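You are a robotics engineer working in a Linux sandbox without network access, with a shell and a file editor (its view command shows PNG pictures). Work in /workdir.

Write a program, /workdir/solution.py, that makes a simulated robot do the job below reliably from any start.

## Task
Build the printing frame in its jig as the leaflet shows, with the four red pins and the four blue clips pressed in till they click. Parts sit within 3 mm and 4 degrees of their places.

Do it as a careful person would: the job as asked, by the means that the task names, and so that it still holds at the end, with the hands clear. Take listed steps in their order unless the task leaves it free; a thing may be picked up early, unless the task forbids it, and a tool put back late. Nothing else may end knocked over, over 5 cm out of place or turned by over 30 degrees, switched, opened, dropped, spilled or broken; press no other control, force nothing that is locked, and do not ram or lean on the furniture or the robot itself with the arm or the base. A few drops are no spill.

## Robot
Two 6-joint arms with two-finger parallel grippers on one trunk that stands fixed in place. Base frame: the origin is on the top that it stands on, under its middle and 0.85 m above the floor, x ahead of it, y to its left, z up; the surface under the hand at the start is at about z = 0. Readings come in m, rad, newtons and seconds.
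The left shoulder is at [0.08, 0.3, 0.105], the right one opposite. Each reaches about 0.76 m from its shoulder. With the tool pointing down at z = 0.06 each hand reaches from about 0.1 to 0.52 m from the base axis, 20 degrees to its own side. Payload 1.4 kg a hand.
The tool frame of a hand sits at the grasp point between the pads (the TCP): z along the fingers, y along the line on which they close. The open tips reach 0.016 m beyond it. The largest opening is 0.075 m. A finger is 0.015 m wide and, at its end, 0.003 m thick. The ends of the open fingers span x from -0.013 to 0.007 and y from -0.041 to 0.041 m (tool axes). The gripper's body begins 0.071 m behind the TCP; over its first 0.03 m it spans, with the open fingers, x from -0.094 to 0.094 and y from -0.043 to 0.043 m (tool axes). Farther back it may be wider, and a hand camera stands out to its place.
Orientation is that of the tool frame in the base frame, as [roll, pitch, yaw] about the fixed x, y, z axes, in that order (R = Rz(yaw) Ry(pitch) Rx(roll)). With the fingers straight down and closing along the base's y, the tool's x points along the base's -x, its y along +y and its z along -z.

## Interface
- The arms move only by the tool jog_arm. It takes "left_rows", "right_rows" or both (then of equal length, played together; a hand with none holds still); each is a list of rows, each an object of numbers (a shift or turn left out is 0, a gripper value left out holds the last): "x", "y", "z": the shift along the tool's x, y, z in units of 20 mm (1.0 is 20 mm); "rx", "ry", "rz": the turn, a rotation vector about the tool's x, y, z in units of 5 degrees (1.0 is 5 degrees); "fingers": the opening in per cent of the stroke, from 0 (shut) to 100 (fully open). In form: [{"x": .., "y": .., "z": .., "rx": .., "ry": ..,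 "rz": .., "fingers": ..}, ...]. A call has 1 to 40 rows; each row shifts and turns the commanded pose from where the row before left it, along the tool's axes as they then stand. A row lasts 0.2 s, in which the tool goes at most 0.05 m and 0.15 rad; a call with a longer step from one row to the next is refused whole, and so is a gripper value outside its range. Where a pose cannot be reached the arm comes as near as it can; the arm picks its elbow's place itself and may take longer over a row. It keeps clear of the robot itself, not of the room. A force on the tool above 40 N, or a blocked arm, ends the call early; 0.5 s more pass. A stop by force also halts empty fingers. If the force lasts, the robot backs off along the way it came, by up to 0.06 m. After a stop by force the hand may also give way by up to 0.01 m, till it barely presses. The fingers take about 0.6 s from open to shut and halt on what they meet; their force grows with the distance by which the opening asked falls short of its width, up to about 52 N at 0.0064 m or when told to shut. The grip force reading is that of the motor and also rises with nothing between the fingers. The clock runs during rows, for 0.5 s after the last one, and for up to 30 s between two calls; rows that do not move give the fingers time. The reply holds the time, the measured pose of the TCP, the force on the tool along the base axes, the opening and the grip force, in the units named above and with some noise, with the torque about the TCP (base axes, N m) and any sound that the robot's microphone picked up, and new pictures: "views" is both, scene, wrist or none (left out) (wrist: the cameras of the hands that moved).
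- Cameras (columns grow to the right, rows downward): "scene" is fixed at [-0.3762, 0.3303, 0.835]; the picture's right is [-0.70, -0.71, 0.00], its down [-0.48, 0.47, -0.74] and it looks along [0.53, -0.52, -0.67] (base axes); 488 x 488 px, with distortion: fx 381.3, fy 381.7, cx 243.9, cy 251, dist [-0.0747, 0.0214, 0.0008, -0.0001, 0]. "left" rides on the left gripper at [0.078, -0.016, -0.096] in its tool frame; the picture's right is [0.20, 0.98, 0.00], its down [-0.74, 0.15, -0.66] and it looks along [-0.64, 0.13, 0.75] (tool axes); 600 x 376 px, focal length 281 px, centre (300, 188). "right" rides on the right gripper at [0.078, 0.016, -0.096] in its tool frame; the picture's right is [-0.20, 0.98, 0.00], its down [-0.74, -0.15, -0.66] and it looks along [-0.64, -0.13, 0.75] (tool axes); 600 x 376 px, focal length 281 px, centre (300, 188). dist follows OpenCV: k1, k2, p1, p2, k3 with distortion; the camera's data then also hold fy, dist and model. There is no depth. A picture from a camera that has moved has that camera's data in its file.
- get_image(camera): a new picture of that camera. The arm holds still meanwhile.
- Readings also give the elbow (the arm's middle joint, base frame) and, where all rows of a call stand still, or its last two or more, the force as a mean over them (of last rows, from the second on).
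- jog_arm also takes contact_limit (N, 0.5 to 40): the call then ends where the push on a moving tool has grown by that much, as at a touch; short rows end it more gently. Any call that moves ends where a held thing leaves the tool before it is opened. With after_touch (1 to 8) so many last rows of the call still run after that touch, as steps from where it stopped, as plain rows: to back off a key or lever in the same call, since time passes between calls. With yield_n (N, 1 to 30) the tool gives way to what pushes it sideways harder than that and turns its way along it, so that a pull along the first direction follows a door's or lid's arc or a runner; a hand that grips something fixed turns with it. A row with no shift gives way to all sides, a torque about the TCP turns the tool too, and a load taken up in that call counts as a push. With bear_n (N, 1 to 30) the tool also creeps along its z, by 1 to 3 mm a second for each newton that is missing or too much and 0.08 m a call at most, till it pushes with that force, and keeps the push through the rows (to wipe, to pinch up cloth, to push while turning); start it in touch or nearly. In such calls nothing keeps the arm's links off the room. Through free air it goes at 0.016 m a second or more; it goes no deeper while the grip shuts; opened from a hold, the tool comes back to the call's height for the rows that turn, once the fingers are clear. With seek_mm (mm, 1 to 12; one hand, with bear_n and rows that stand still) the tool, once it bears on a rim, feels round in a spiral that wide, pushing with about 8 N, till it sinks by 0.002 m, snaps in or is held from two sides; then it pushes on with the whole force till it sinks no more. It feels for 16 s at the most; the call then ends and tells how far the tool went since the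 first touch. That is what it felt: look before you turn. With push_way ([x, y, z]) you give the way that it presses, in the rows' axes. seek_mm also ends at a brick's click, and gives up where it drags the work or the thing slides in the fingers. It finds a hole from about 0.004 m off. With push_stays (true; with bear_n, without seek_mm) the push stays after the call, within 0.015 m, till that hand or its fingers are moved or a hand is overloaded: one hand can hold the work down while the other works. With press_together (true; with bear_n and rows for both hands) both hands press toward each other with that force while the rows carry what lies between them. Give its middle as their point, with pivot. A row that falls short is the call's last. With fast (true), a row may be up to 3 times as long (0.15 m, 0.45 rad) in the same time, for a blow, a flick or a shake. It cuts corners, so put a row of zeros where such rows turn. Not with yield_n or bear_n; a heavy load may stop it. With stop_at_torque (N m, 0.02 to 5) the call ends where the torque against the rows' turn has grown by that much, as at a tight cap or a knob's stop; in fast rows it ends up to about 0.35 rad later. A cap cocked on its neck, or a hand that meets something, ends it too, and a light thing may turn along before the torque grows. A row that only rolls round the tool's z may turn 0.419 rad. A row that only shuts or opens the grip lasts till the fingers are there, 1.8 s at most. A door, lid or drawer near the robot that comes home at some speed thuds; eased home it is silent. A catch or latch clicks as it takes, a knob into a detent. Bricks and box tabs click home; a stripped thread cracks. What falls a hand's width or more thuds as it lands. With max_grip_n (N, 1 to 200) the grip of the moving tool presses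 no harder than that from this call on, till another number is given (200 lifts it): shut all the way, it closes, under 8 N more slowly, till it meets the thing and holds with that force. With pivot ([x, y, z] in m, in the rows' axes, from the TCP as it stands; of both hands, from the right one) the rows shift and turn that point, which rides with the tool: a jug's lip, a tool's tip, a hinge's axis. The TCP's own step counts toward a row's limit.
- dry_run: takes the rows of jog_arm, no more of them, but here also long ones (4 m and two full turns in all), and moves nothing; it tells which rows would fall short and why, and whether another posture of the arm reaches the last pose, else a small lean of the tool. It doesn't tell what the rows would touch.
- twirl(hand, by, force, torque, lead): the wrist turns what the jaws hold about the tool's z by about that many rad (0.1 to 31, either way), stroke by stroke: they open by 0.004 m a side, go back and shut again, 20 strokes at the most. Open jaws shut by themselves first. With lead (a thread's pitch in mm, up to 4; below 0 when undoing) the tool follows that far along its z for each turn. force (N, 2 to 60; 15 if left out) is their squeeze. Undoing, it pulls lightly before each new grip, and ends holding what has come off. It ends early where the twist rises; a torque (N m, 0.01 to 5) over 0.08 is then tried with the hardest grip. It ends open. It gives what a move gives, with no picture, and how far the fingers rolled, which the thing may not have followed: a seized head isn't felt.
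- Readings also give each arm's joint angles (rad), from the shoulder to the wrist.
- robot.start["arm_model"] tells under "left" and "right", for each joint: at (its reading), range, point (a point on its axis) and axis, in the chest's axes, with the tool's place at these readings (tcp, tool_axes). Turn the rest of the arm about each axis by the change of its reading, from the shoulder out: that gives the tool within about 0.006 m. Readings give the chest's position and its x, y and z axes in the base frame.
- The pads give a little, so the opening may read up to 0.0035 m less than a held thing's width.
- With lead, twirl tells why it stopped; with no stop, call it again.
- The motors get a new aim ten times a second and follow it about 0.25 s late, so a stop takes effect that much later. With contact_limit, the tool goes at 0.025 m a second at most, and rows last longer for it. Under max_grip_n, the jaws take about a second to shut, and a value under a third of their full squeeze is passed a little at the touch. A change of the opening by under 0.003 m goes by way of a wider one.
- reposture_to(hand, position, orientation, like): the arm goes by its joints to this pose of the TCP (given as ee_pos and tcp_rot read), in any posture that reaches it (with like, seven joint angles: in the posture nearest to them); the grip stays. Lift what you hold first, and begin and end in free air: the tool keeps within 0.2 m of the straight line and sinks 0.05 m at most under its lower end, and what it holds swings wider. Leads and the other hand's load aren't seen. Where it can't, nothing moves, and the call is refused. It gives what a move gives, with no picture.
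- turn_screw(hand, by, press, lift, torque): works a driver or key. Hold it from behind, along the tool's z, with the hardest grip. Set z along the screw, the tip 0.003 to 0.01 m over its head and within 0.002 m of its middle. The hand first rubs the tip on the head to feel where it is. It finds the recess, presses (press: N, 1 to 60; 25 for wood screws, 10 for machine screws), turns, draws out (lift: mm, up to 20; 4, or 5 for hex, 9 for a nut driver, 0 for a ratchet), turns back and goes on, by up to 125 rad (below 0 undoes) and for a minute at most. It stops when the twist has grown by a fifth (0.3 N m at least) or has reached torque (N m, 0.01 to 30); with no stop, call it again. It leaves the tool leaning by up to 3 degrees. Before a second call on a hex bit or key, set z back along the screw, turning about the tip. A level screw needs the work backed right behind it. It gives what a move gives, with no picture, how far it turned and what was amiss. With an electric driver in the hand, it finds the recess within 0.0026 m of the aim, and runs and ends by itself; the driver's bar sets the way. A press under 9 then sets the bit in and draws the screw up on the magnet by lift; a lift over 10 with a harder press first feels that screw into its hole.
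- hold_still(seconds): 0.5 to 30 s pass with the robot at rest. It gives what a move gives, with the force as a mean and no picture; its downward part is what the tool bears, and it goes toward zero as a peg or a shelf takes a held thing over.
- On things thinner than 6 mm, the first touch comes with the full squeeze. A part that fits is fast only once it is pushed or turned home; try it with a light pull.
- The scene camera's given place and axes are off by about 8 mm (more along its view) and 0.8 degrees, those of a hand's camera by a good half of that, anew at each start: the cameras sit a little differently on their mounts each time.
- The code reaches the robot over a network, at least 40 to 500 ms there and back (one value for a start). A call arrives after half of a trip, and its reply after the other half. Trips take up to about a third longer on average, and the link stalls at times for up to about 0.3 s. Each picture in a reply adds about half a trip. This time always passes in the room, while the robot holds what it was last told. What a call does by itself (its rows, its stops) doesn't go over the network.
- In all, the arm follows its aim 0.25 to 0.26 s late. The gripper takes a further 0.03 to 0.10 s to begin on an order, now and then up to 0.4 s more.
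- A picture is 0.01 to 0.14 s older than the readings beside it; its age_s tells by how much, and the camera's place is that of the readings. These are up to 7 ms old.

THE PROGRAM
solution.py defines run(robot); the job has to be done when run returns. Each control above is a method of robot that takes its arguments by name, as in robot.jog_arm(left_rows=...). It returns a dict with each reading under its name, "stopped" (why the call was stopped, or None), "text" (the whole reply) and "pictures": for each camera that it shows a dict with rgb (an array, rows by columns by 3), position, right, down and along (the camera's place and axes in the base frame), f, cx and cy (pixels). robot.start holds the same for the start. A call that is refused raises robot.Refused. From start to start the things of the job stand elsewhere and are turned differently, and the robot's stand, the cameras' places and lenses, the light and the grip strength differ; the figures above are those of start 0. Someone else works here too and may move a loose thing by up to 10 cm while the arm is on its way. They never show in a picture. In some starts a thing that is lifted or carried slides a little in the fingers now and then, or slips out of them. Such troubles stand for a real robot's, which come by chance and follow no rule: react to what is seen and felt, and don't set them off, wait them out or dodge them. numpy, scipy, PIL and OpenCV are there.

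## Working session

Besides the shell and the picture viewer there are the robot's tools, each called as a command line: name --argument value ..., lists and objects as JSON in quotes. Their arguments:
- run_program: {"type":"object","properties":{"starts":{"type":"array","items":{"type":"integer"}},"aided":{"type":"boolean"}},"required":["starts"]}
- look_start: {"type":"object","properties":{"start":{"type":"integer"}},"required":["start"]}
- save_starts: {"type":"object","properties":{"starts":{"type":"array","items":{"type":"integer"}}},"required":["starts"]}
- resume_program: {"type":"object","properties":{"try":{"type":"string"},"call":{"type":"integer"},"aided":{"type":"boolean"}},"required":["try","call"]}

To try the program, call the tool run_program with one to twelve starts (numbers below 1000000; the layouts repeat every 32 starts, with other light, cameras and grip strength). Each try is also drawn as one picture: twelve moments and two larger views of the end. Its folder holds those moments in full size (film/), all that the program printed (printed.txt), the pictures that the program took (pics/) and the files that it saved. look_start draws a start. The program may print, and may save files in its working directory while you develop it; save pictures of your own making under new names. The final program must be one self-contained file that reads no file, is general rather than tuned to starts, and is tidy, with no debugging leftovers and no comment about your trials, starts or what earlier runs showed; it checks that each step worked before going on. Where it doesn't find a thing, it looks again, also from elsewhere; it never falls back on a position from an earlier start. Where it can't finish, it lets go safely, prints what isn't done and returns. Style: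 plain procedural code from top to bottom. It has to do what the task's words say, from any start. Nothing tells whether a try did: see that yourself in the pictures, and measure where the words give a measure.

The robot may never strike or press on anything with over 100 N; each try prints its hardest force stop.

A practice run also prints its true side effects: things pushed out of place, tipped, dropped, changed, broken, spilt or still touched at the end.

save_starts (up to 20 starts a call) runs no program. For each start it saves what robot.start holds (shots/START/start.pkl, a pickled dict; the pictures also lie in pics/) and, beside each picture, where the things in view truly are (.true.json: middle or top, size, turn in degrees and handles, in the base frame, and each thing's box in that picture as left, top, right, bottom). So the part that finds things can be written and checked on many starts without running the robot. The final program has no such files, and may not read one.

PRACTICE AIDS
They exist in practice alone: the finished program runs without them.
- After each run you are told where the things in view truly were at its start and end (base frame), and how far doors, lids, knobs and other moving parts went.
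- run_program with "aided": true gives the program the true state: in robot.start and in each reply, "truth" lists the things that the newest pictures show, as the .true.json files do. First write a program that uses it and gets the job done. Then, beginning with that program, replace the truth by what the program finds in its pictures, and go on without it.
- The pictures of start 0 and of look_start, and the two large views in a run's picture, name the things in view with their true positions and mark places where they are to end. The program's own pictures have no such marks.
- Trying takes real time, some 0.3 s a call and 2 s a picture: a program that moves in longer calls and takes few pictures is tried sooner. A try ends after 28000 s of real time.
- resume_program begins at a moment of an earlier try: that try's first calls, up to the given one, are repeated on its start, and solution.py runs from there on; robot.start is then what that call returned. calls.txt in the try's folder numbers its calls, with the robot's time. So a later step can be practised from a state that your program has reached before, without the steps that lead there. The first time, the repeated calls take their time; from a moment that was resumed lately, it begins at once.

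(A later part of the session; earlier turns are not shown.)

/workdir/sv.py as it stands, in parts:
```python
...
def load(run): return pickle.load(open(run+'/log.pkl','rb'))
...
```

View /workdir/runs/038_start252/film.png

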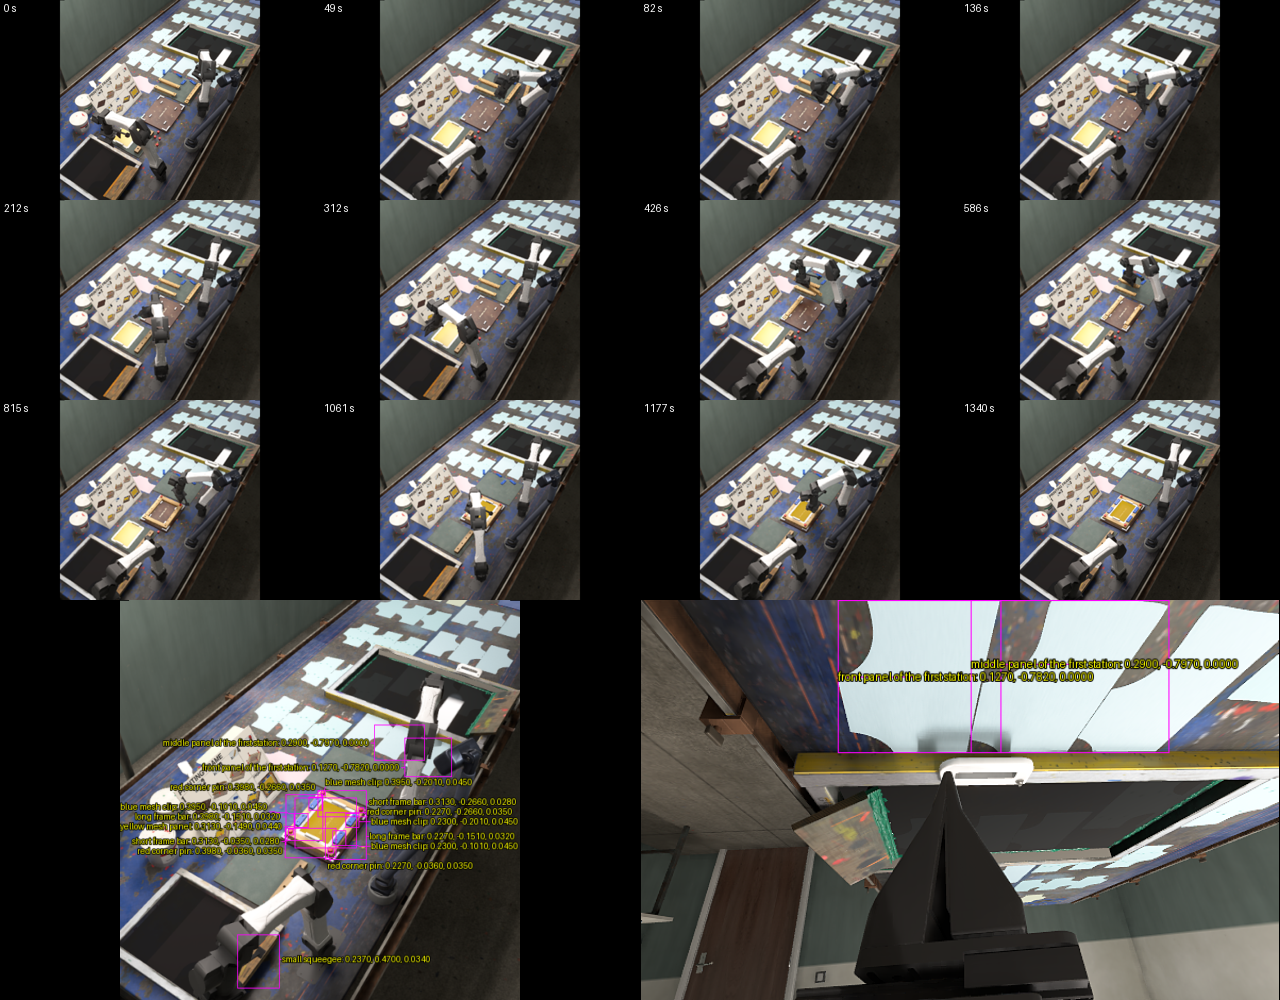

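run_program --starts '[257,258,260,262,263,291,307,308]' --aided false

```text
start 257: the program ran to its end; ended at 1234 s after 403 calls; force stops 0; side effects: none; picture: runs/039_start257/film.png
truly, at the start (base frame, m): long frame bar middle [0.197, -0.364, 0.024], turned -93.0 degrees; short frame bar middle [0.405, -0.269, 0.02], turned 177.0 degrees; long frame bar middle [0.248, -0.366, 0.024], turned 87.0 degrees; short frame bar middle [0.452, -0.327, 0.02], turned 4.0 degrees; yellow mesh panel middle [0.427, 0.245, 0.016], turned -90.0 degrees; red corner pin middle [0.215, 0.338, 0.017], turned -152.0 degrees; blue mesh clip middle [0.532, -0.498, 0.009], turned 11.0 degrees; red corner pin middle [0.225, 0.214, 0.017], turned -35.0 degrees; blue mesh clip middle [0.343, -0.451, 0.013], turned -8.0 degrees; red corner pin middle [0.18, 0.184, 0.017], turned -108.0 degrees; red corner pin middle [0.529, 0.213, 0.017], turned 54.0 degrees; blue mesh clip middle [0.624, -0.369, 0.005], turned -26.0 degrees; mesh panel board middle [0.387, 0.245, 0.016], turned -90.0 degrees; front panel of the first station middle [0.127, -0.682, 0.0], its own corners [[0.088, -0.524, 0.0], [0.084, -0.825, 0.0], [0.19, -0.849, 0.0], [0.202, -0.53, 0.0]], 100% lying open; middle panel of the first station middle [0.29, -0.697, 0.0], its own corners [[0.25, -0.541, 0.0], [0.247, -0.84, 0.0], [0.351, -0.86, 0.0], [0.364, -0.55, 0.0]], 100% lying open; back panel of the first station middle [0.446, -0.701, 0.0], its own corners [[0.406, -0.548, 0.0], [0.403, -0.844, 0.0], [0.508, -0.861, 0.0], [0.517, -0.557, 0.0]], 100% lying open
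truly, at the end (base frame, m): long frame bar middle [0.397, -0.05, 0.032], turned 90.0 degrees; short frame bar middle [0.312, 0.066, 0.028], turned 180.0 degrees; long frame bar middle [0.227, -0.05, 0.032], turned -90.0 degrees; short frame bar middle [0.311, -0.165, 0.028], turned 0.0 degrees; yellow mesh panel middle [0.312, -0.048, 0.044], turned -90.0 degrees; red corner pin middle [0.397, 0.065, 0.035], turned 30.0 degrees; blue mesh clip middle [0.394, 0.0, 0.045], turned 90.0 degrees; red corner pin middle [0.227, -0.165, 0.035], turned 44.0 degrees; blue mesh clip middle [0.394, -0.1, 0.045], turned 90.0 degrees; blue mesh clip middle [0.23, -0.1, 0.045], turned -90.0 degrees; front panel of the first station middle [0.127, -0.682, 0.0], its own corners [[0.088, -0.524, 0.0], [0.084, -0.825, 0.0], [0.19, -0.849, 0.0], [0.202, -0.53, 0.0]], 100% lying open; small squeegee middle [0.237, 0.57, 0.034], turned -90.0 degrees; middle panel of the first station middle [0.29, -0.697, 0.0], its own corners [[0.25, -0.541, 0.0], [0.247, -0.84, 0.0], [0.351, -0.86, 0.0], [0.364, -0.55, 0.0]], 100% lying open; sample screen middle [0.425, 0.57, 0.013], turned -90.0 degrees; first near register stop middle [-0.107, -0.696, -0.007], slid to 0.0 (shut -0.04, open 0.04); back panel of the first station middle [0.446, -0.701, 0.0], its own corners [[0.406, -0.548, 0.0], [0.403, -0.844, 0.0], [0.508, -0.861, 0.0], [0.517, -0.557, 0.0]], 100% lying open
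truly, parts that move: first near register stop slides from -40 (shut) to 40 (open) mm: 0 at the start, 0 to 0 on the way, 0 at the end
The frame is built.

start 258: the program ran to its end; ended at 1208 s after 395 calls; force stops 0; side effects: none; picture: runs/039_start258/film.png
truly, at the start (base frame, m): long frame bar middle [0.16, -0.514, 0.02], turned 88.0 degrees; short frame bar middle [0.403, -0.34, 0.02], turned -2.0 degrees; long frame bar middle [0.263, -0.46, 0.024], turned 90.0 degrees; short frame bar middle [0.486, -0.424, 0.02], turned 7.0 degrees; yellow mesh panel middle [0.416, 0.156, 0.016], turned 77.0 degrees; red corner pin middle [0.244, 0.108, 0.017], turned -157.0 degrees; blue mesh clip middle [0.481, -0.6, 0.012], turned 74.0 degrees; red corner pin middle [0.273, 0.263, 0.025], turned 26.0 degrees; blue mesh clip middle [0.416, -0.608, 0.01], turned -159.0 degrees; red corner pin middle [0.219, 0.148, 0.017], turned -3.0 degrees; blue mesh clip middle [0.314, -0.607, 0.011], turned 109.0 degrees; red corner pin middle [0.268, 0.208, 0.026], turned 66.0 degrees; blue mesh clip middle [0.525, -0.502, 0.012], turned -120.0 degrees; mesh panel board middle [0.387, 0.145, 0.016], turned -90.0 degrees; front panel of the first station middle [0.127, -0.782, 0.0], its own corners [[0.088, -0.624, 0.0], [0.084, -0.925, 0.0], [0.19, -0.949, 0.0], [0.202, -0.63, 0.0]], 100% lying open; sample screen middle [0.425, 0.47, 0.013], turned -90.0 degrees
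truly, at the end (base frame, m): long frame bar middle [0.226, -0.15, 0.032], turned -90.0 degrees; short frame bar middle [0.311, -0.264, 0.028], turned 0.0 degrees; long frame bar middle [0.396, -0.149, 0.032], turned 90.0 degrees; short frame bar middle [0.311, -0.034, 0.028], turned -180.0 degrees; yellow mesh panel middle [0.312, -0.148, 0.044], turned 90.0 degrees; red corner pin middle [0.397, -0.264, 0.035], turned -175.0 degrees; blue mesh clip middle [0.229, -0.2, 0.045], turned -90.0 degrees; red corner pin middle [0.396, -0.034, 0.035], turned -173.0 degrees; blue mesh clip middle [0.393, -0.199, 0.045], turned -90.0 degrees; red corner pin middle [0.226, -0.265, 0.035], turned -105.0 degrees; blue mesh clip middle [0.229, -0.1, 0.045], turned -90.0 degrees; red corner pin middle [0.226, -0.035, 0.035], turned 3.0 degrees; blue mesh clip middle [0.393, -0.099, 0.045], turned -89.0 degrees; front panel of the first station middle [0.127, -0.782, 0.0], its own corners [[0.088, -0.624, 0.0], [0.084, -0.925, 0.0], [0.19, -0.949, 0.0], [0.202, -0.63, 0.0]], 100% lying open; small squeegee middle [0.237, 0.47, 0.034], turned -90.0 degrees; middle panel of the first station middle [0.29, -0.797, 0.0], its own corners [[0.25, -0.641, 0.0], [0.247, -0.94, 0.0], [0.351, -0.96, 0.0], [0.364, -0.65, 0.0]], 100% lying open
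truly, parts that move: first near wing screw turns from 0 (shut) to 180 (open) degrees: 0 at the start, 0 to 0 on the way, 0 at the end; first near register stop slides from -40 (shut) to 40 (open) mm: 0 at the start, 0 to 0 on the way, 0 at the end
The frame is built.

start 260: the program ran to its end; ended at 1243 s after 441 calls; force stops 0; side effects: none; picture: runs/039_start260/film.png
truly, at the start (base frame, m): long frame bar middle [0.211, -0.46, 0.024], turned -90.0 degrees; short frame bar middle [0.415, -0.355, 0.02], turned -180.0 degrees; long frame bar middle [0.396, -0.579, 0.024], turned 86.0 degrees; short frame bar middle [0.415, -0.419, 0.02], turned 0.0 degrees; yellow mesh panel middle [0.427, 0.145, 0.016], turned -90.0 degrees; red corner pin middle [0.214, 0.05, 0.017], turned -7.0 degrees; blue mesh clip middle [0.331, -0.525, 0.013], turned -90.0 degrees; red corner pin middle [0.218, 0.182, 0.017], turned -146.0 degrees; blue mesh clip middle [0.059, -0.512, 0.005], turned -56.0 degrees; red corner pin middle [0.162, -0.005, 0.017], turned -116.0 degrees; blue mesh clip middle [0.496, -0.609, 0.01], turned 138.0 degrees; red corner pin middle [0.457, -0.067, 0.017], turned -165.0 degrees; blue mesh clip middle [0.55, -0.527, 0.009], turned 139.0 degrees; mesh panel board middle [0.387, 0.145, 0.016], turned -90.0 degrees; front panel of the first station middle [0.127, -0.782, 0.0], its own corners [[0.088, -0.624, 0.0], [0.084, -0.925, 0.0], [0.19, -0.949, 0.0], [0.202, -0.63, 0.0]], 100% lying open; sample screen middle [0.425, 0.47, 0.013], turned -90.0 degrees
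truly, at the end (base frame, m): long frame bar middle [0.397, -0.149, 0.032], turned 90.0 degrees; short frame bar middle [0.311, -0.034, 0.028], turned -180.0 degrees; long frame bar middle [0.227, -0.15, 0.032], turned -90.0 degrees; short frame bar middle [0.312, -0.265, 0.028], turned 0.0 degrees; yellow mesh panel middle [0.311, -0.149, 0.044], turned -90.0 degrees; red corner pin middle [0.227, -0.265, 0.035], turned -47.0 degrees; blue mesh clip middle [0.23, -0.2, 0.045], turned 90.0 degrees; red corner pin middle [0.226, -0.035, 0.035], turned -166.0 degrees; blue mesh clip middle [0.394, -0.199, 0.045], turned 90.0 degrees; red corner pin middle [0.397, -0.264, 0.035], turned -76.0 degrees; blue mesh clip middle [0.229, -0.1, 0.045], turned -90.0 degrees; red corner pin middle [0.396, -0.034, 0.035], turned 175.0 degrees; blue mesh clip middle [0.394, -0.099, 0.045], turned -89.0 degrees; front panel of the first station middle [0.127, -0.782, 0.0], its own corners [[0.088, -0.624, 0.0], [0.084, -0.925, 0.0], [0.19, -0.949, 0.0], [0.202, -0.63, 0.0]], 100% lying open; small squeegee middle [0.237, 0.47, 0.034], turned -90.0 degrees; middle panel of the first station middle [0.29, -0.797, 0.0], its own corners [[0.25, -0.641, 0.0], [0.247, -0.94, 0.0], [0.351, -0.96, 0.0], [0.364, -0.65, 0.0]], 100% lying open
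truly, parts that move: first near wing screw turns from 0 (shut) to 180 (open) degrees: 0 at the start, 0 to 0 on the way, 0 at the end; first near register stop slides from -40 (shut) to 40 (open) mm: 0 at the start, 0 to 0 on the way, 0 at the end
The frame is built.

start 262: the program ran to its end; ended at 1190 s after 381 calls; force stops 0; side effects: none; picture: runs/039_start262/film.png
truly, at the start (base frame, m): long frame bar middle [0.151, -0.619, 0.02], turned 100.0 degrees; short frame bar middle [0.402, -0.451, 0.02], turned 10.0 degrees; long frame bar middle [0.263, -0.56, 0.024], turned 90.0 degrees; short frame bar middle [0.415, -0.519, 0.02], turned 0.0 degrees; yellow mesh panel middle [0.427, 0.045, 0.016], turned -90.0 degrees; red corner pin middle [0.32, 0.038, 0.025], turned 116.0 degrees; blue mesh clip middle [0.324, -0.66, 0.013], turned -175.0 degrees; red corner pin middle [0.241, 0.142, 0.017], turned 2.0 degrees; blue mesh clip middle [0.584, -0.607, 0.006], turned -77.0 degrees; red corner pin middle [0.201, 0.041, 0.017], turned -116.0 degrees; blue mesh clip middle [0.356, -0.717, 0.01], turned -99.0 degrees; red corner pin middle [0.491, -0.109, 0.017], turned 80.0 degrees; blue mesh clip middle [0.531, -0.712, 0.01], turned 132.0 degrees; sample screen middle [0.425, 0.37, 0.013], turned -90.0 degrees; small squeegee middle [0.237, 0.37, 0.034], turned -90.0 degrees; frame bar board middle [0.351, -0.56, 0.004], turned -90.0 degrees
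truly, at the end (base frame, m): long frame bar middle [0.227, -0.251, 0.032], turned -90.0 degrees; short frame bar middle [0.312, -0.366, 0.028], turned 0.0 degrees; long frame bar middle [0.397, -0.25, 0.032], turned 90.0 degrees; short frame bar middle [0.311, -0.136, 0.028], turned -180.0 degrees; yellow mesh panel middle [0.312, -0.252, 0.044], turned -90.0 degrees; red corner pin middle [0.396, -0.135, 0.035], turned 116.0 degrees; blue mesh clip middle [0.23, -0.201, 0.045], turned -90.0 degrees; red corner pin middle [0.226, -0.136, 0.035], turned 43.0 degrees; red corner pin middle [0.227, -0.366, 0.035], turned -135.0 degrees; blue mesh clip middle [0.394, -0.2, 0.045], turned 90.0 degrees; red corner pin middle [0.397, -0.365, 0.035], turned 61.0 degrees; blue mesh clip middle [0.394, -0.3, 0.045], turned 90.0 degrees; frame bar board middle [0.351, -0.56, 0.004], turned -90.0 degrees; small squeegee middle [0.237, 0.37, 0.034], turned -90.0 degrees; front panel of the first station middle [0.127, -0.882, 0.0], its own corners [[0.088, -0.724, 0.0], [0.084, -1.025, 0.0], [0.19, -1.049, 0.0], [0.202, -0.73, 0.0]], 100% lying open; middle panel of the first station middle [0.29, -0.897, 0.0], its own corners [[0.25, -0.741, 0.0], [0.247, -1.04, 0.0], [0.351, -1.06, 0.0], [0.364, -0.75, 0.0]], 100% lying open
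The frame is built.

start 263: the program ran to its end; ended at 1225 s after 376 calls; force stops 0; side effects: none; picture: runs/039_start263/film.png
truly, at the start (base frame, m): long frame bar middle [0.211, -0.46, 0.024], turned -90.0 degrees; short frame bar middle [0.499, -0.449, 0.02], turned -4.0 degrees; long frame bar middle [0.263, -0.46, 0.024], turned 90.0 degrees; short frame bar middle [0.41, -0.608, 0.017], turned -1.0 degrees; yellow mesh panel middle [0.427, 0.145, 0.016], turned -90.0 degrees; red corner pin middle [0.242, 0.082, 0.017], turned -131.0 degrees; blue mesh clip middle [0.324, -0.469, 0.013], turned -134.0 degrees; red corner pin middle [0.527, -0.064, 0.017], turned 162.0 degrees; blue mesh clip middle [0.351, -0.536, 0.013], turned 153.0 degrees; red corner pin middle [0.48, -0.052, 0.017], turned 161.0 degrees; blue mesh clip middle [0.126, -0.562, 0.005], turned -15.0 degrees; red corner pin middle [0.174, -0.021, 0.017], turned 0.0 degrees; blue mesh clip middle [0.552, -0.537, 0.006], turned 114.0 degrees; mesh panel board middle [0.387, 0.145, 0.016], turned -90.0 degrees; front panel of the first station middle [0.127, -0.782, 0.0], its own corners [[0.088, -0.624, 0.0], [0.084, -0.925, 0.0], [0.19, -0.949, 0.0], [0.202, -0.63, 0.0]], 100% lying open; sample screen middle [0.425, 0.47, 0.013], turned -90.0 degrees
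truly, at the end (base frame, m): long frame bar middle [0.398, -0.15, 0.032], turned 90.0 degrees; short frame bar middle [0.313, -0.266, 0.028], turned 0.0 degrees; long frame bar middle [0.227, -0.15, 0.032], turned -90.0 degrees; short frame bar middle [0.313, -0.035, 0.028], turned -180.0 degrees; yellow mesh panel middle [0.312, -0.149, 0.044], turned -90.0 degrees; red corner pin middle [0.227, -0.035, 0.035], turned -71.0 degrees; blue mesh clip middle [0.395, -0.2, 0.045], turned 90.0 degrees; red corner pin middle [0.398, -0.035, 0.035], turned -178.0 degrees; blue mesh clip middle [0.23, -0.1, 0.045], turned -90.0 degrees; red corner pin middle [0.398, -0.265, 0.035], turned 160.0 degrees; blue mesh clip middle [0.23, -0.2, 0.045], turned 90.0 degrees; red corner pin middle [0.227, -0.265, 0.035], turned 0.0 degrees; blue mesh clip middle [0.395, -0.1, 0.045], turned -90.0 degrees; small squeegee middle [0.237, 0.47, 0.034], turned -90.0 degrees; front panel of the first station middle [0.127, -0.782, 0.0], its own corners [[0.088, -0.624, 0.0], [0.084, -0.925, 0.0], [0.19, -0.949, 0.0], [0.202, -0.63, 0.0]], 100% lying open; middle panel of the first station middle [0.29, -0.797, 0.0], its own corners [[0.25, -0.641, 0.0], [0.247, -0.94, 0.0], [0.351, -0.96, 0.0], [0.364, -0.65, 0.0]], 100% lying open
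truly, parts that move: first near wing screw turns from 0 (shut) to 180 (open) degrees: 0 at the start, 0 to 0 on the way, 0 at the end
The frame is built.

start 291: the program ran to its end; ended at 1655 s after 450 calls; force stops 0; side effects: none; picture: runs/039_start291/film.png
truly, at the start (base frame, m): long frame bar middle [0.313, -0.563, 0.024], turned 90.0 degrees; short frame bar middle [0.415, -0.355, 0.02], turned -180.0 degrees; long frame bar middle [0.263, -0.46, 0.024], turned 90.0 degrees; short frame bar middle [0.525, -0.412, 0.02], turned 178.0 degrees; yellow mesh panel middle [0.427, 0.145, 0.016], turned -90.0 degrees; red corner pin middle [0.219, 0.219, 0.009], turned 178.0 degrees; blue mesh clip middle [0.548, -0.558, 0.006], turned -124.0 degrees; red corner pin middle [0.531, 0.129, 0.017], turned -22.0 degrees; blue mesh clip middle [0.076, -0.485, 0.005], turned 150.0 degrees; red corner pin middle [0.178, 0.258, 0.017], turned -31.0 degrees; blue mesh clip middle [0.457, -0.606, 0.011], turned 154.0 degrees; red corner pin middle [0.131, -0.133, 0.017], turned -161.0 degrees; blue mesh clip middle [0.6, -0.468, 0.005], turned 25.0 degrees; mesh panel board middle [0.387, 0.145, 0.016], turned -90.0 degrees; front panel of the first station middle [0.127, -0.782, 0.0], its own corners [[0.088, -0.624, 0.0], [0.084, -0.925, 0.0], [0.19, -0.949, 0.0], [0.202, -0.63, 0.0]], 100% lying open; sample screen middle [0.425, 0.47, 0.013], turned -90.0 degrees
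truly, at the end (base frame, m): long frame bar middle [0.397, -0.15, 0.032], turned 90.0 degrees; short frame bar middle [0.311, -0.035, 0.028], turned -180.0 degrees; long frame bar middle [0.227, -0.151, 0.032], turned -90.0 degrees; short frame bar middle [0.313, -0.265, 0.028], turned 1.0 degrees; yellow mesh panel middle [0.313, -0.149, 0.044], turned -90.0 degrees; red corner pin middle [0.398, -0.265, 0.035], turned -65.0 degrees; blue mesh clip middle [0.394, -0.2, 0.045], turned -90.0 degrees; red corner pin middle [0.396, -0.035, 0.035], turned -62.0 degrees; blue mesh clip middle [0.23, -0.201, 0.045], turned -89.0 degrees; red corner pin middle [0.226, -0.036, 0.035], turned 108.0 degrees; blue mesh clip middle [0.23, -0.101, 0.045], turned -90.0 degrees; red corner pin middle [0.228, -0.266, 0.035], turned -160.0 degrees; blue mesh clip middle [0.394, -0.1, 0.045], turned 90.0 degrees; small squeegee middle [0.237, 0.47, 0.034], turned -90.0 degrees; front panel of the first station middle [0.127, -0.782, 0.0], its own corners [[0.088, -0.624, 0.0], [0.084, -0.925, 0.0], [0.19, -0.949, 0.0], [0.202, -0.63, 0.0]], 100% lying open; middle panel of the first station middle [0.29, -0.797, 0.0], its own corners [[0.25, -0.641, 0.0], [0.247, -0.94, 0.0], [0.351, -0.96, 0.0], [0.364, -0.65, 0.0]], 100% lying open
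The frame is built.

start 307: the program ran to its end; ended at 1110 s after 340 calls; force stops 0; side effects: none; picture: runs/039_start307/film.png
truly, at the start (base frame, m): long frame bar middle [0.084, -0.559, 0.021], turned -63.0 degrees; short frame bar middle [0.365, -0.405, 0.02], turned -180.0 degrees; long frame bar middle [0.213, -0.51, 0.024], turned 90.0 degrees; short frame bar middle [0.383, -0.473, 0.02], turned -169.0 degrees; yellow mesh panel middle [0.377, 0.095, 0.016], turned -90.0 degrees; red corner pin middle [0.267, 0.009, 0.025], turned 52.0 degrees; blue mesh clip middle [0.387, -0.639, 0.013], turned -167.0 degrees; red corner pin middle [0.203, -0.023, 0.014], turned 146.0 degrees; blue mesh clip middle [0.525, -0.58, 0.006], turned -178.0 degrees; red corner pin middle [0.43, -0.078, 0.017], turned 54.0 degrees; blue mesh clip middle [0.331, -0.564, 0.013], turned -111.0 degrees; red corner pin middle [0.465, -0.038, 0.017], turned -171.0 degrees; blue mesh clip middle [0.327, -0.666, 0.01], turned 91.0 degrees; sample screen middle [0.375, 0.42, 0.013], turned -90.0 degrees; frame bar board middle [0.301, -0.51, 0.004], turned -90.0 degrees; mesh panel board middle [0.337, 0.095, 0.016], turned -90.0 degrees
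truly, at the end (base frame, m): long frame bar middle [0.348, -0.201, 0.032], turned 90.0 degrees; short frame bar middle [0.262, -0.085, 0.028], turned 180.0 degrees; long frame bar middle [0.177, -0.199, 0.032], turned -90.0 degrees; short frame bar middle [0.262, -0.315, 0.028], turned -1.0 degrees; yellow mesh panel middle [0.262, -0.201, 0.044], turned -90.0 degrees; red corner pin middle [0.348, -0.316, 0.035], turned 52.0 degrees; blue mesh clip middle [0.345, -0.251, 0.045], turned -91.0 degrees; red corner pin middle [0.177, -0.084, 0.035], turned 65.0 degrees; blue mesh clip middle [0.18, -0.149, 0.045], turned 90.0 degrees; red corner pin middle [0.178, -0.314, 0.035], turned -4.0 degrees; blue mesh clip middle [0.18, -0.249, 0.045], turned -90.0 degrees; red corner pin middle [0.348, -0.086, 0.036], turned 170.0 degrees; blue mesh clip middle [0.345, -0.151, 0.045], turned -90.0 degrees; small squeegee middle [0.187, 0.42, 0.034], turned -90.0 degrees; frame bar board middle [0.302, -0.512, 0.004], turned -90.0 degrees; front panel of the first station middle [0.077, -0.832, 0.0], its own corners [[0.038, -0.674, 0.0], [0.034, -0.975, 0.0], [0.14, -0.999, 0.0], [0.152, -0.68, 0.0]], 100% lying open
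The frame is built.

start 308: the program ran to its end; ended at 1201 s after 411 calls; force stops 0; side effects: none; picture: runs/039_start308/film.png
truly, at the start (base frame, m): long frame bar middle [0.143, -0.612, 0.024], turned -92.0 degrees; short frame bar middle [0.35, -0.514, 0.02], turned 178.0 degrees; long frame bar middle [0.194, -0.614, 0.024], turned 88.0 degrees; short frame bar middle [0.347, -0.578, 0.02], turned -2.0 degrees; yellow mesh panel middle [0.348, -0.031, 0.016], turned -87.0 degrees; red corner pin middle [0.128, -0.105, 0.017], turned 66.0 degrees; blue mesh clip middle [0.065, -0.606, 0.005], turned 123.0 degrees; red corner pin middle [0.484, -0.039, 0.011], turned 91.0 degrees; blue mesh clip middle [0.299, -0.644, 0.013], turned -8.0 degrees; red corner pin middle [0.187, -0.01, 0.017], turned -122.0 degrees; blue mesh clip middle [0.537, -0.602, 0.005], turned 46.0 degrees; red corner pin middle [0.189, -0.05, 0.017], turned -169.0 degrees; blue mesh clip middle [0.448, -0.642, 0.013], turned -89.0 degrees; sample screen middle [0.375, 0.32, 0.013], turned -90.0 degrees; frame bar board middle [0.282, -0.617, 0.004], turned -92.0 degrees; small squeegee middle [0.187, 0.32, 0.034], turned -90.0 degrees
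truly, at the end (base frame, m): long frame bar middle [0.346, -0.301, 0.032], turned 90.0 degrees; short frame bar middle [0.262, -0.185, 0.028], turned -180.0 degrees; long frame bar middle [0.176, -0.301, 0.032], turned -90.0 degrees; short frame bar middle [0.262, -0.416, 0.028], turned 0.0 degrees; yellow mesh panel middle [0.261, -0.302, 0.044], turned -90.0 degrees; red corner pin middle [0.176, -0.416, 0.035], turned -13.0 degrees; blue mesh clip middle [0.179, -0.351, 0.045], turned 90.0 degrees; red corner pin middle [0.346, -0.186, 0.035], turned 32.0 degrees; blue mesh clip middle [0.179, -0.251, 0.045], turned 91.0 degrees; red corner pin middle [0.176, -0.186, 0.035], turned -80.0 degrees; blue mesh clip middle [0.343, -0.351, 0.045], turned 90.0 degrees; red corner pin middle [0.346, -0.416, 0.036], turned 152.0 degrees; blue mesh clip middle [0.343, -0.251, 0.045], turned -89.0 degrees; frame bar board middle [0.282, -0.617, 0.004], turned -92.0 degrees; small squeegee middle [0.187, 0.32, 0.034], turned -90.0 degrees; front panel of the first station middle [0.077, -0.932, 0.0], its own corners [[0.038, -0.774, 0.0], [0.034, -1.075, 0.0], [0.14, -1.099, 0.0], [0.152, -0.78, 0.0]], 100% lying open
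The frame is built.
```

```bash
cd /workdir; cmp solution.py runs/039_start257/solution.py && cmp solution.py runs/038_start269/solution.py && echo same; python3 - <<'E'
import glob,cv2,numpy as np,json
rows=[]
for r in ('039_start257','039_start262'):
    fs=sorted([f for f in glob.glob('runs/%s/pics/*.png'%r) if 'scene' not in f],key=lambda f:int(f.split('/')[-1].split('_')[0]))[-4:]
    ims=[cv2.imread(f) for f in fs]
    for i,f in zip(ims,fs): cv2.putText(i,r[4:]+' '+f.split('/')[-1][:3],(5,25),0,.8,(0,255,0),2)
    rows+= [np.hstack(ims[:2]),np.hstack(ims[2:])]
cv2.imwrite('v/a.png',np.vstack(rows))
# high (search) pictures taken after the first low (grasp) picture
for r in sorted(glob.glob('runs/03[89]_*')):
    fs=sorted([f for f in glob.glob(r+'/pics/*.json') if 'scene' not in f and 'true' not in f],key=lambda f:int(f.split('/')[-1].split('_')[0]))[2:]
    Z=[(int(f.split('/')[-1].split('_')[0]),json.load(open(f))['position'][2]) for f in fs]
    first=next(n for (n,z),(m,w) in zip(Z,Z[1:]) if z<.2 and w<.2 and n>80)
    print(r[5:],len(Z),'first grasp',first,'high later',[n for n,z in Z if n>first and z>.225])
E
```

```text
same
038_start250 159 first grasp 91 high later [155, 156, 191, 194, 231, 232, 233, 267, 268, 269, 280, 281, 282, 351, 352, 353]
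038_start251 147 first grasp 82 high later [153, 154, 156, 159, 160, 162, 165, 166, 189, 190, 191, 213, 214, 215, 242, 243, 244, 268, 291, 292, 293]
038_start252 180 first grasp 88 high later [235, 238, 277, 279, 315, 316, 317, 331, 332, 334, 376, 377, 378, 436, 437, 438]
038_start253 144 first grasp 84 high later [93, 95, 153, 156, 174, 209, 210, 211, 243, 245, 289, 290, 332]
038_start254 146 first grasp 93 high later [191, 192, 193, 232, 233, 234, 268, 269, 270, 308, 309, 310, 364, 365, 367]
038_start255 165 first grasp 94 high later [170, 189, 190, 191, 208, 245, 246, 278, 279, 280, 314, 315, 316, 360, 361, 362]
038_start256 159 first grasp 87 high later [120, 145, 146, 175, 176, 177, 204, 205, 206, 237, 238, 239, 285, 286, 351, 352, 353, 366, 367, 368]
038_start269 144 first grasp 87 high later [139, 177, 178, 211, 212, 258, 261, 324, 325, 326, 329]
039_start257 157 first grasp 83 high later [131, 132, 133, 168, 169, 170, 183, 184, 185, 225, 226, 227, 238, 239, 240, 277, 278, 279, 289, 290, 291, 334, 336, 337, 360, 361, 362]
039_start258 147 first grasp 81 high later [163, 207, 209, 245, 246, 247, 297, 299, 361, 362, 363]
039_start260 161 first grasp 85 high later [110, 112, 166, 203, 232, 236, 271, 310, 312, 323, 385, 386, 387]
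039_start262 156 first grasp 87 high later [160, 161, 162, 193, 195, 196, 226, 227, 228, 268, 269, 270, 328, 329, 330]
039_start263 142 first grasp 91 high later [165, 167, 168, 206, 207, 208, 245, 246, 247, 280, 281, 282, 341, 342, 343]
039_start291 187 first grasp 83 high later [161, 162, 163, 180, 181, 182, 188, 189, 195, 196, 223, 224, 225, 234, 235, 236, 265, 266, 267, 269, 278, 279, 319, 320, 321, 346, 347, 348, 349, 350, 351, 352, 353, 354, 356, 378, 379, 413, 414, 415]
039_start307 137 first grasp 86 high later [165, 167, 199, 225, 226, 257, 258, 280, 311, 313, 314]
039_start308 163 first grasp 89 high later [148, 149, 150, 188, 189, 190, 223, 224, 225, 246, 247, 262, 263, 290, 291, 292, 331, 332]
```

View /workdir/v/a.png

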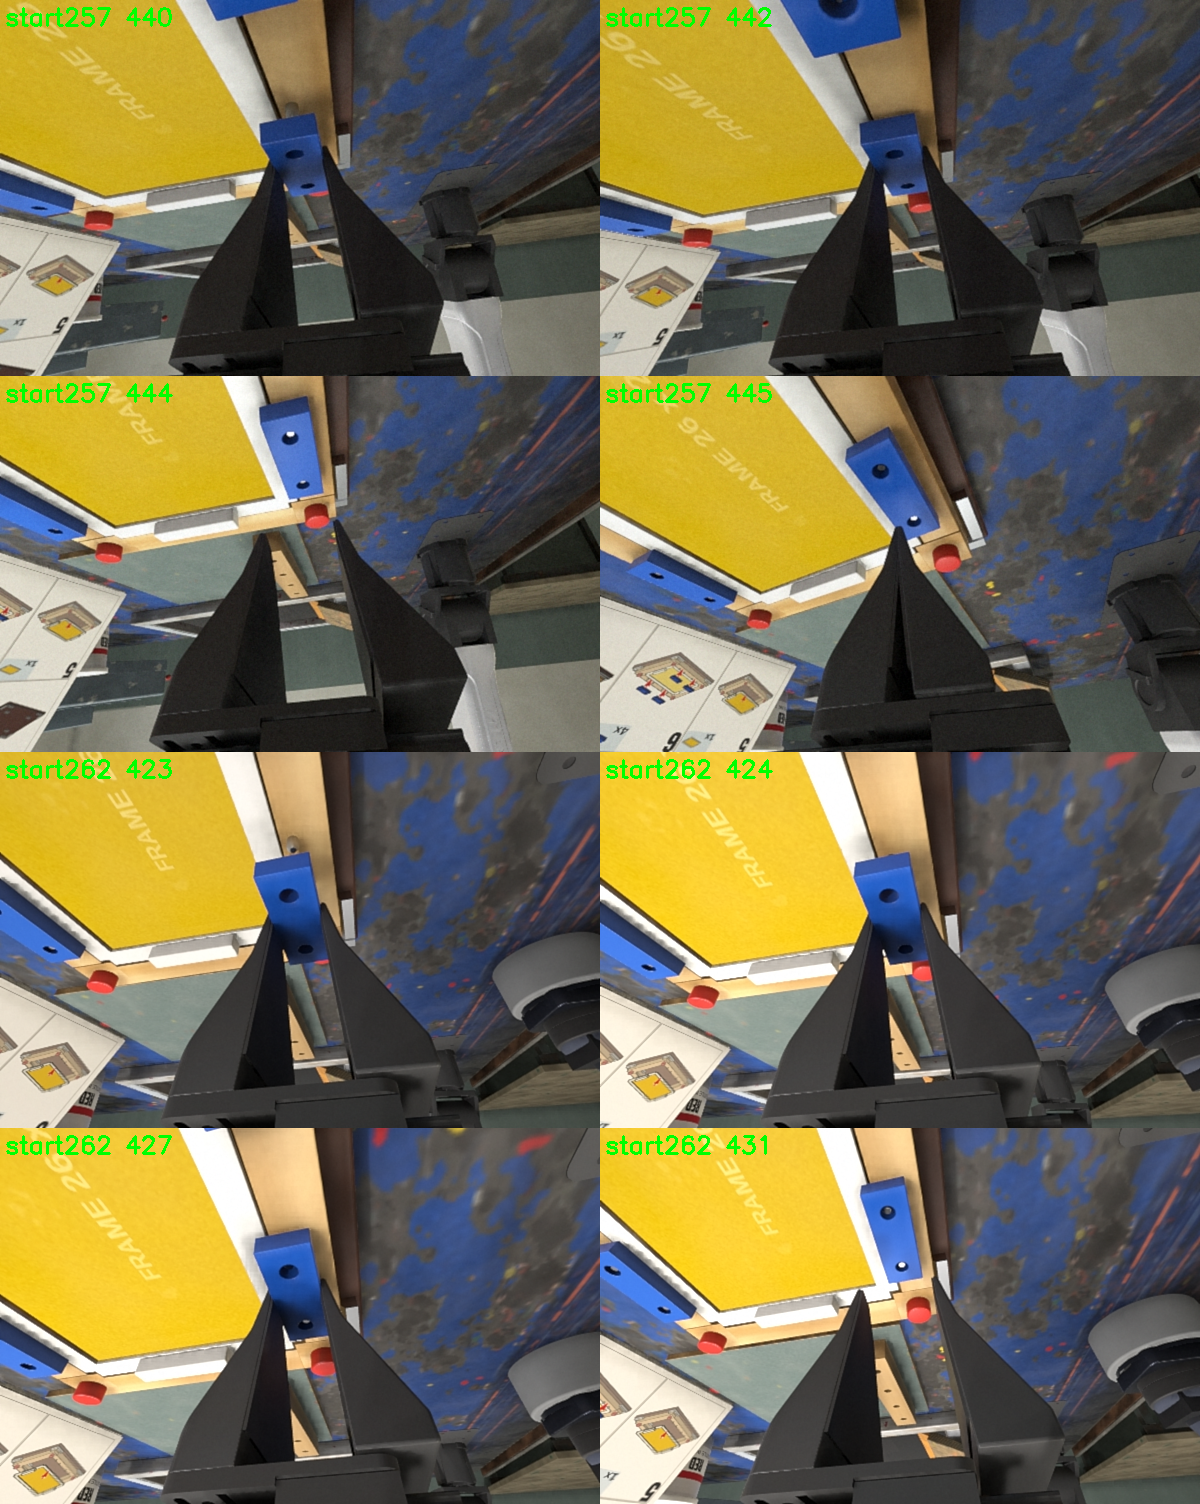

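```bash
cd /workdir; cat > pw2.py <<'E'
import glob,cv2,numpy as np,sys
ims=[]
for a in sys.argv[1:]:
    r,lo,hi=a.split(',')
    fs=sorted([f for f in glob.glob('runs/03[89]_start%s/pics/*.png'%r) if 'scene' not in f and int(lo)<=int(f.split('/')[-1].split('_')[0])<=int(hi)])
    for f in fs:
        i=cv2.resize(cv2.imread(f),(360,226),interpolation=cv2.INTER_AREA); cv2.putText(i,r+' '+f.split('/')[-1][:3],(5,20),0,.6,(0,255,0),2); ims.append(i)
ims+=[ims[0]*0]*(-len(ims)%5)
cv2.imwrite('v/a.png',np.vstack([np.hstack(ims[i:i+5]) for i in range(0,len(ims),5)])); print(len(ims))
E
python3 pw2.py 251,138,172 291,328,360; cp v/a.png v/b.png; python3 pw2.py 253,84,102 256,110,128 260,100,122 257,380,398 262,385,404
```

```text
35
35
```

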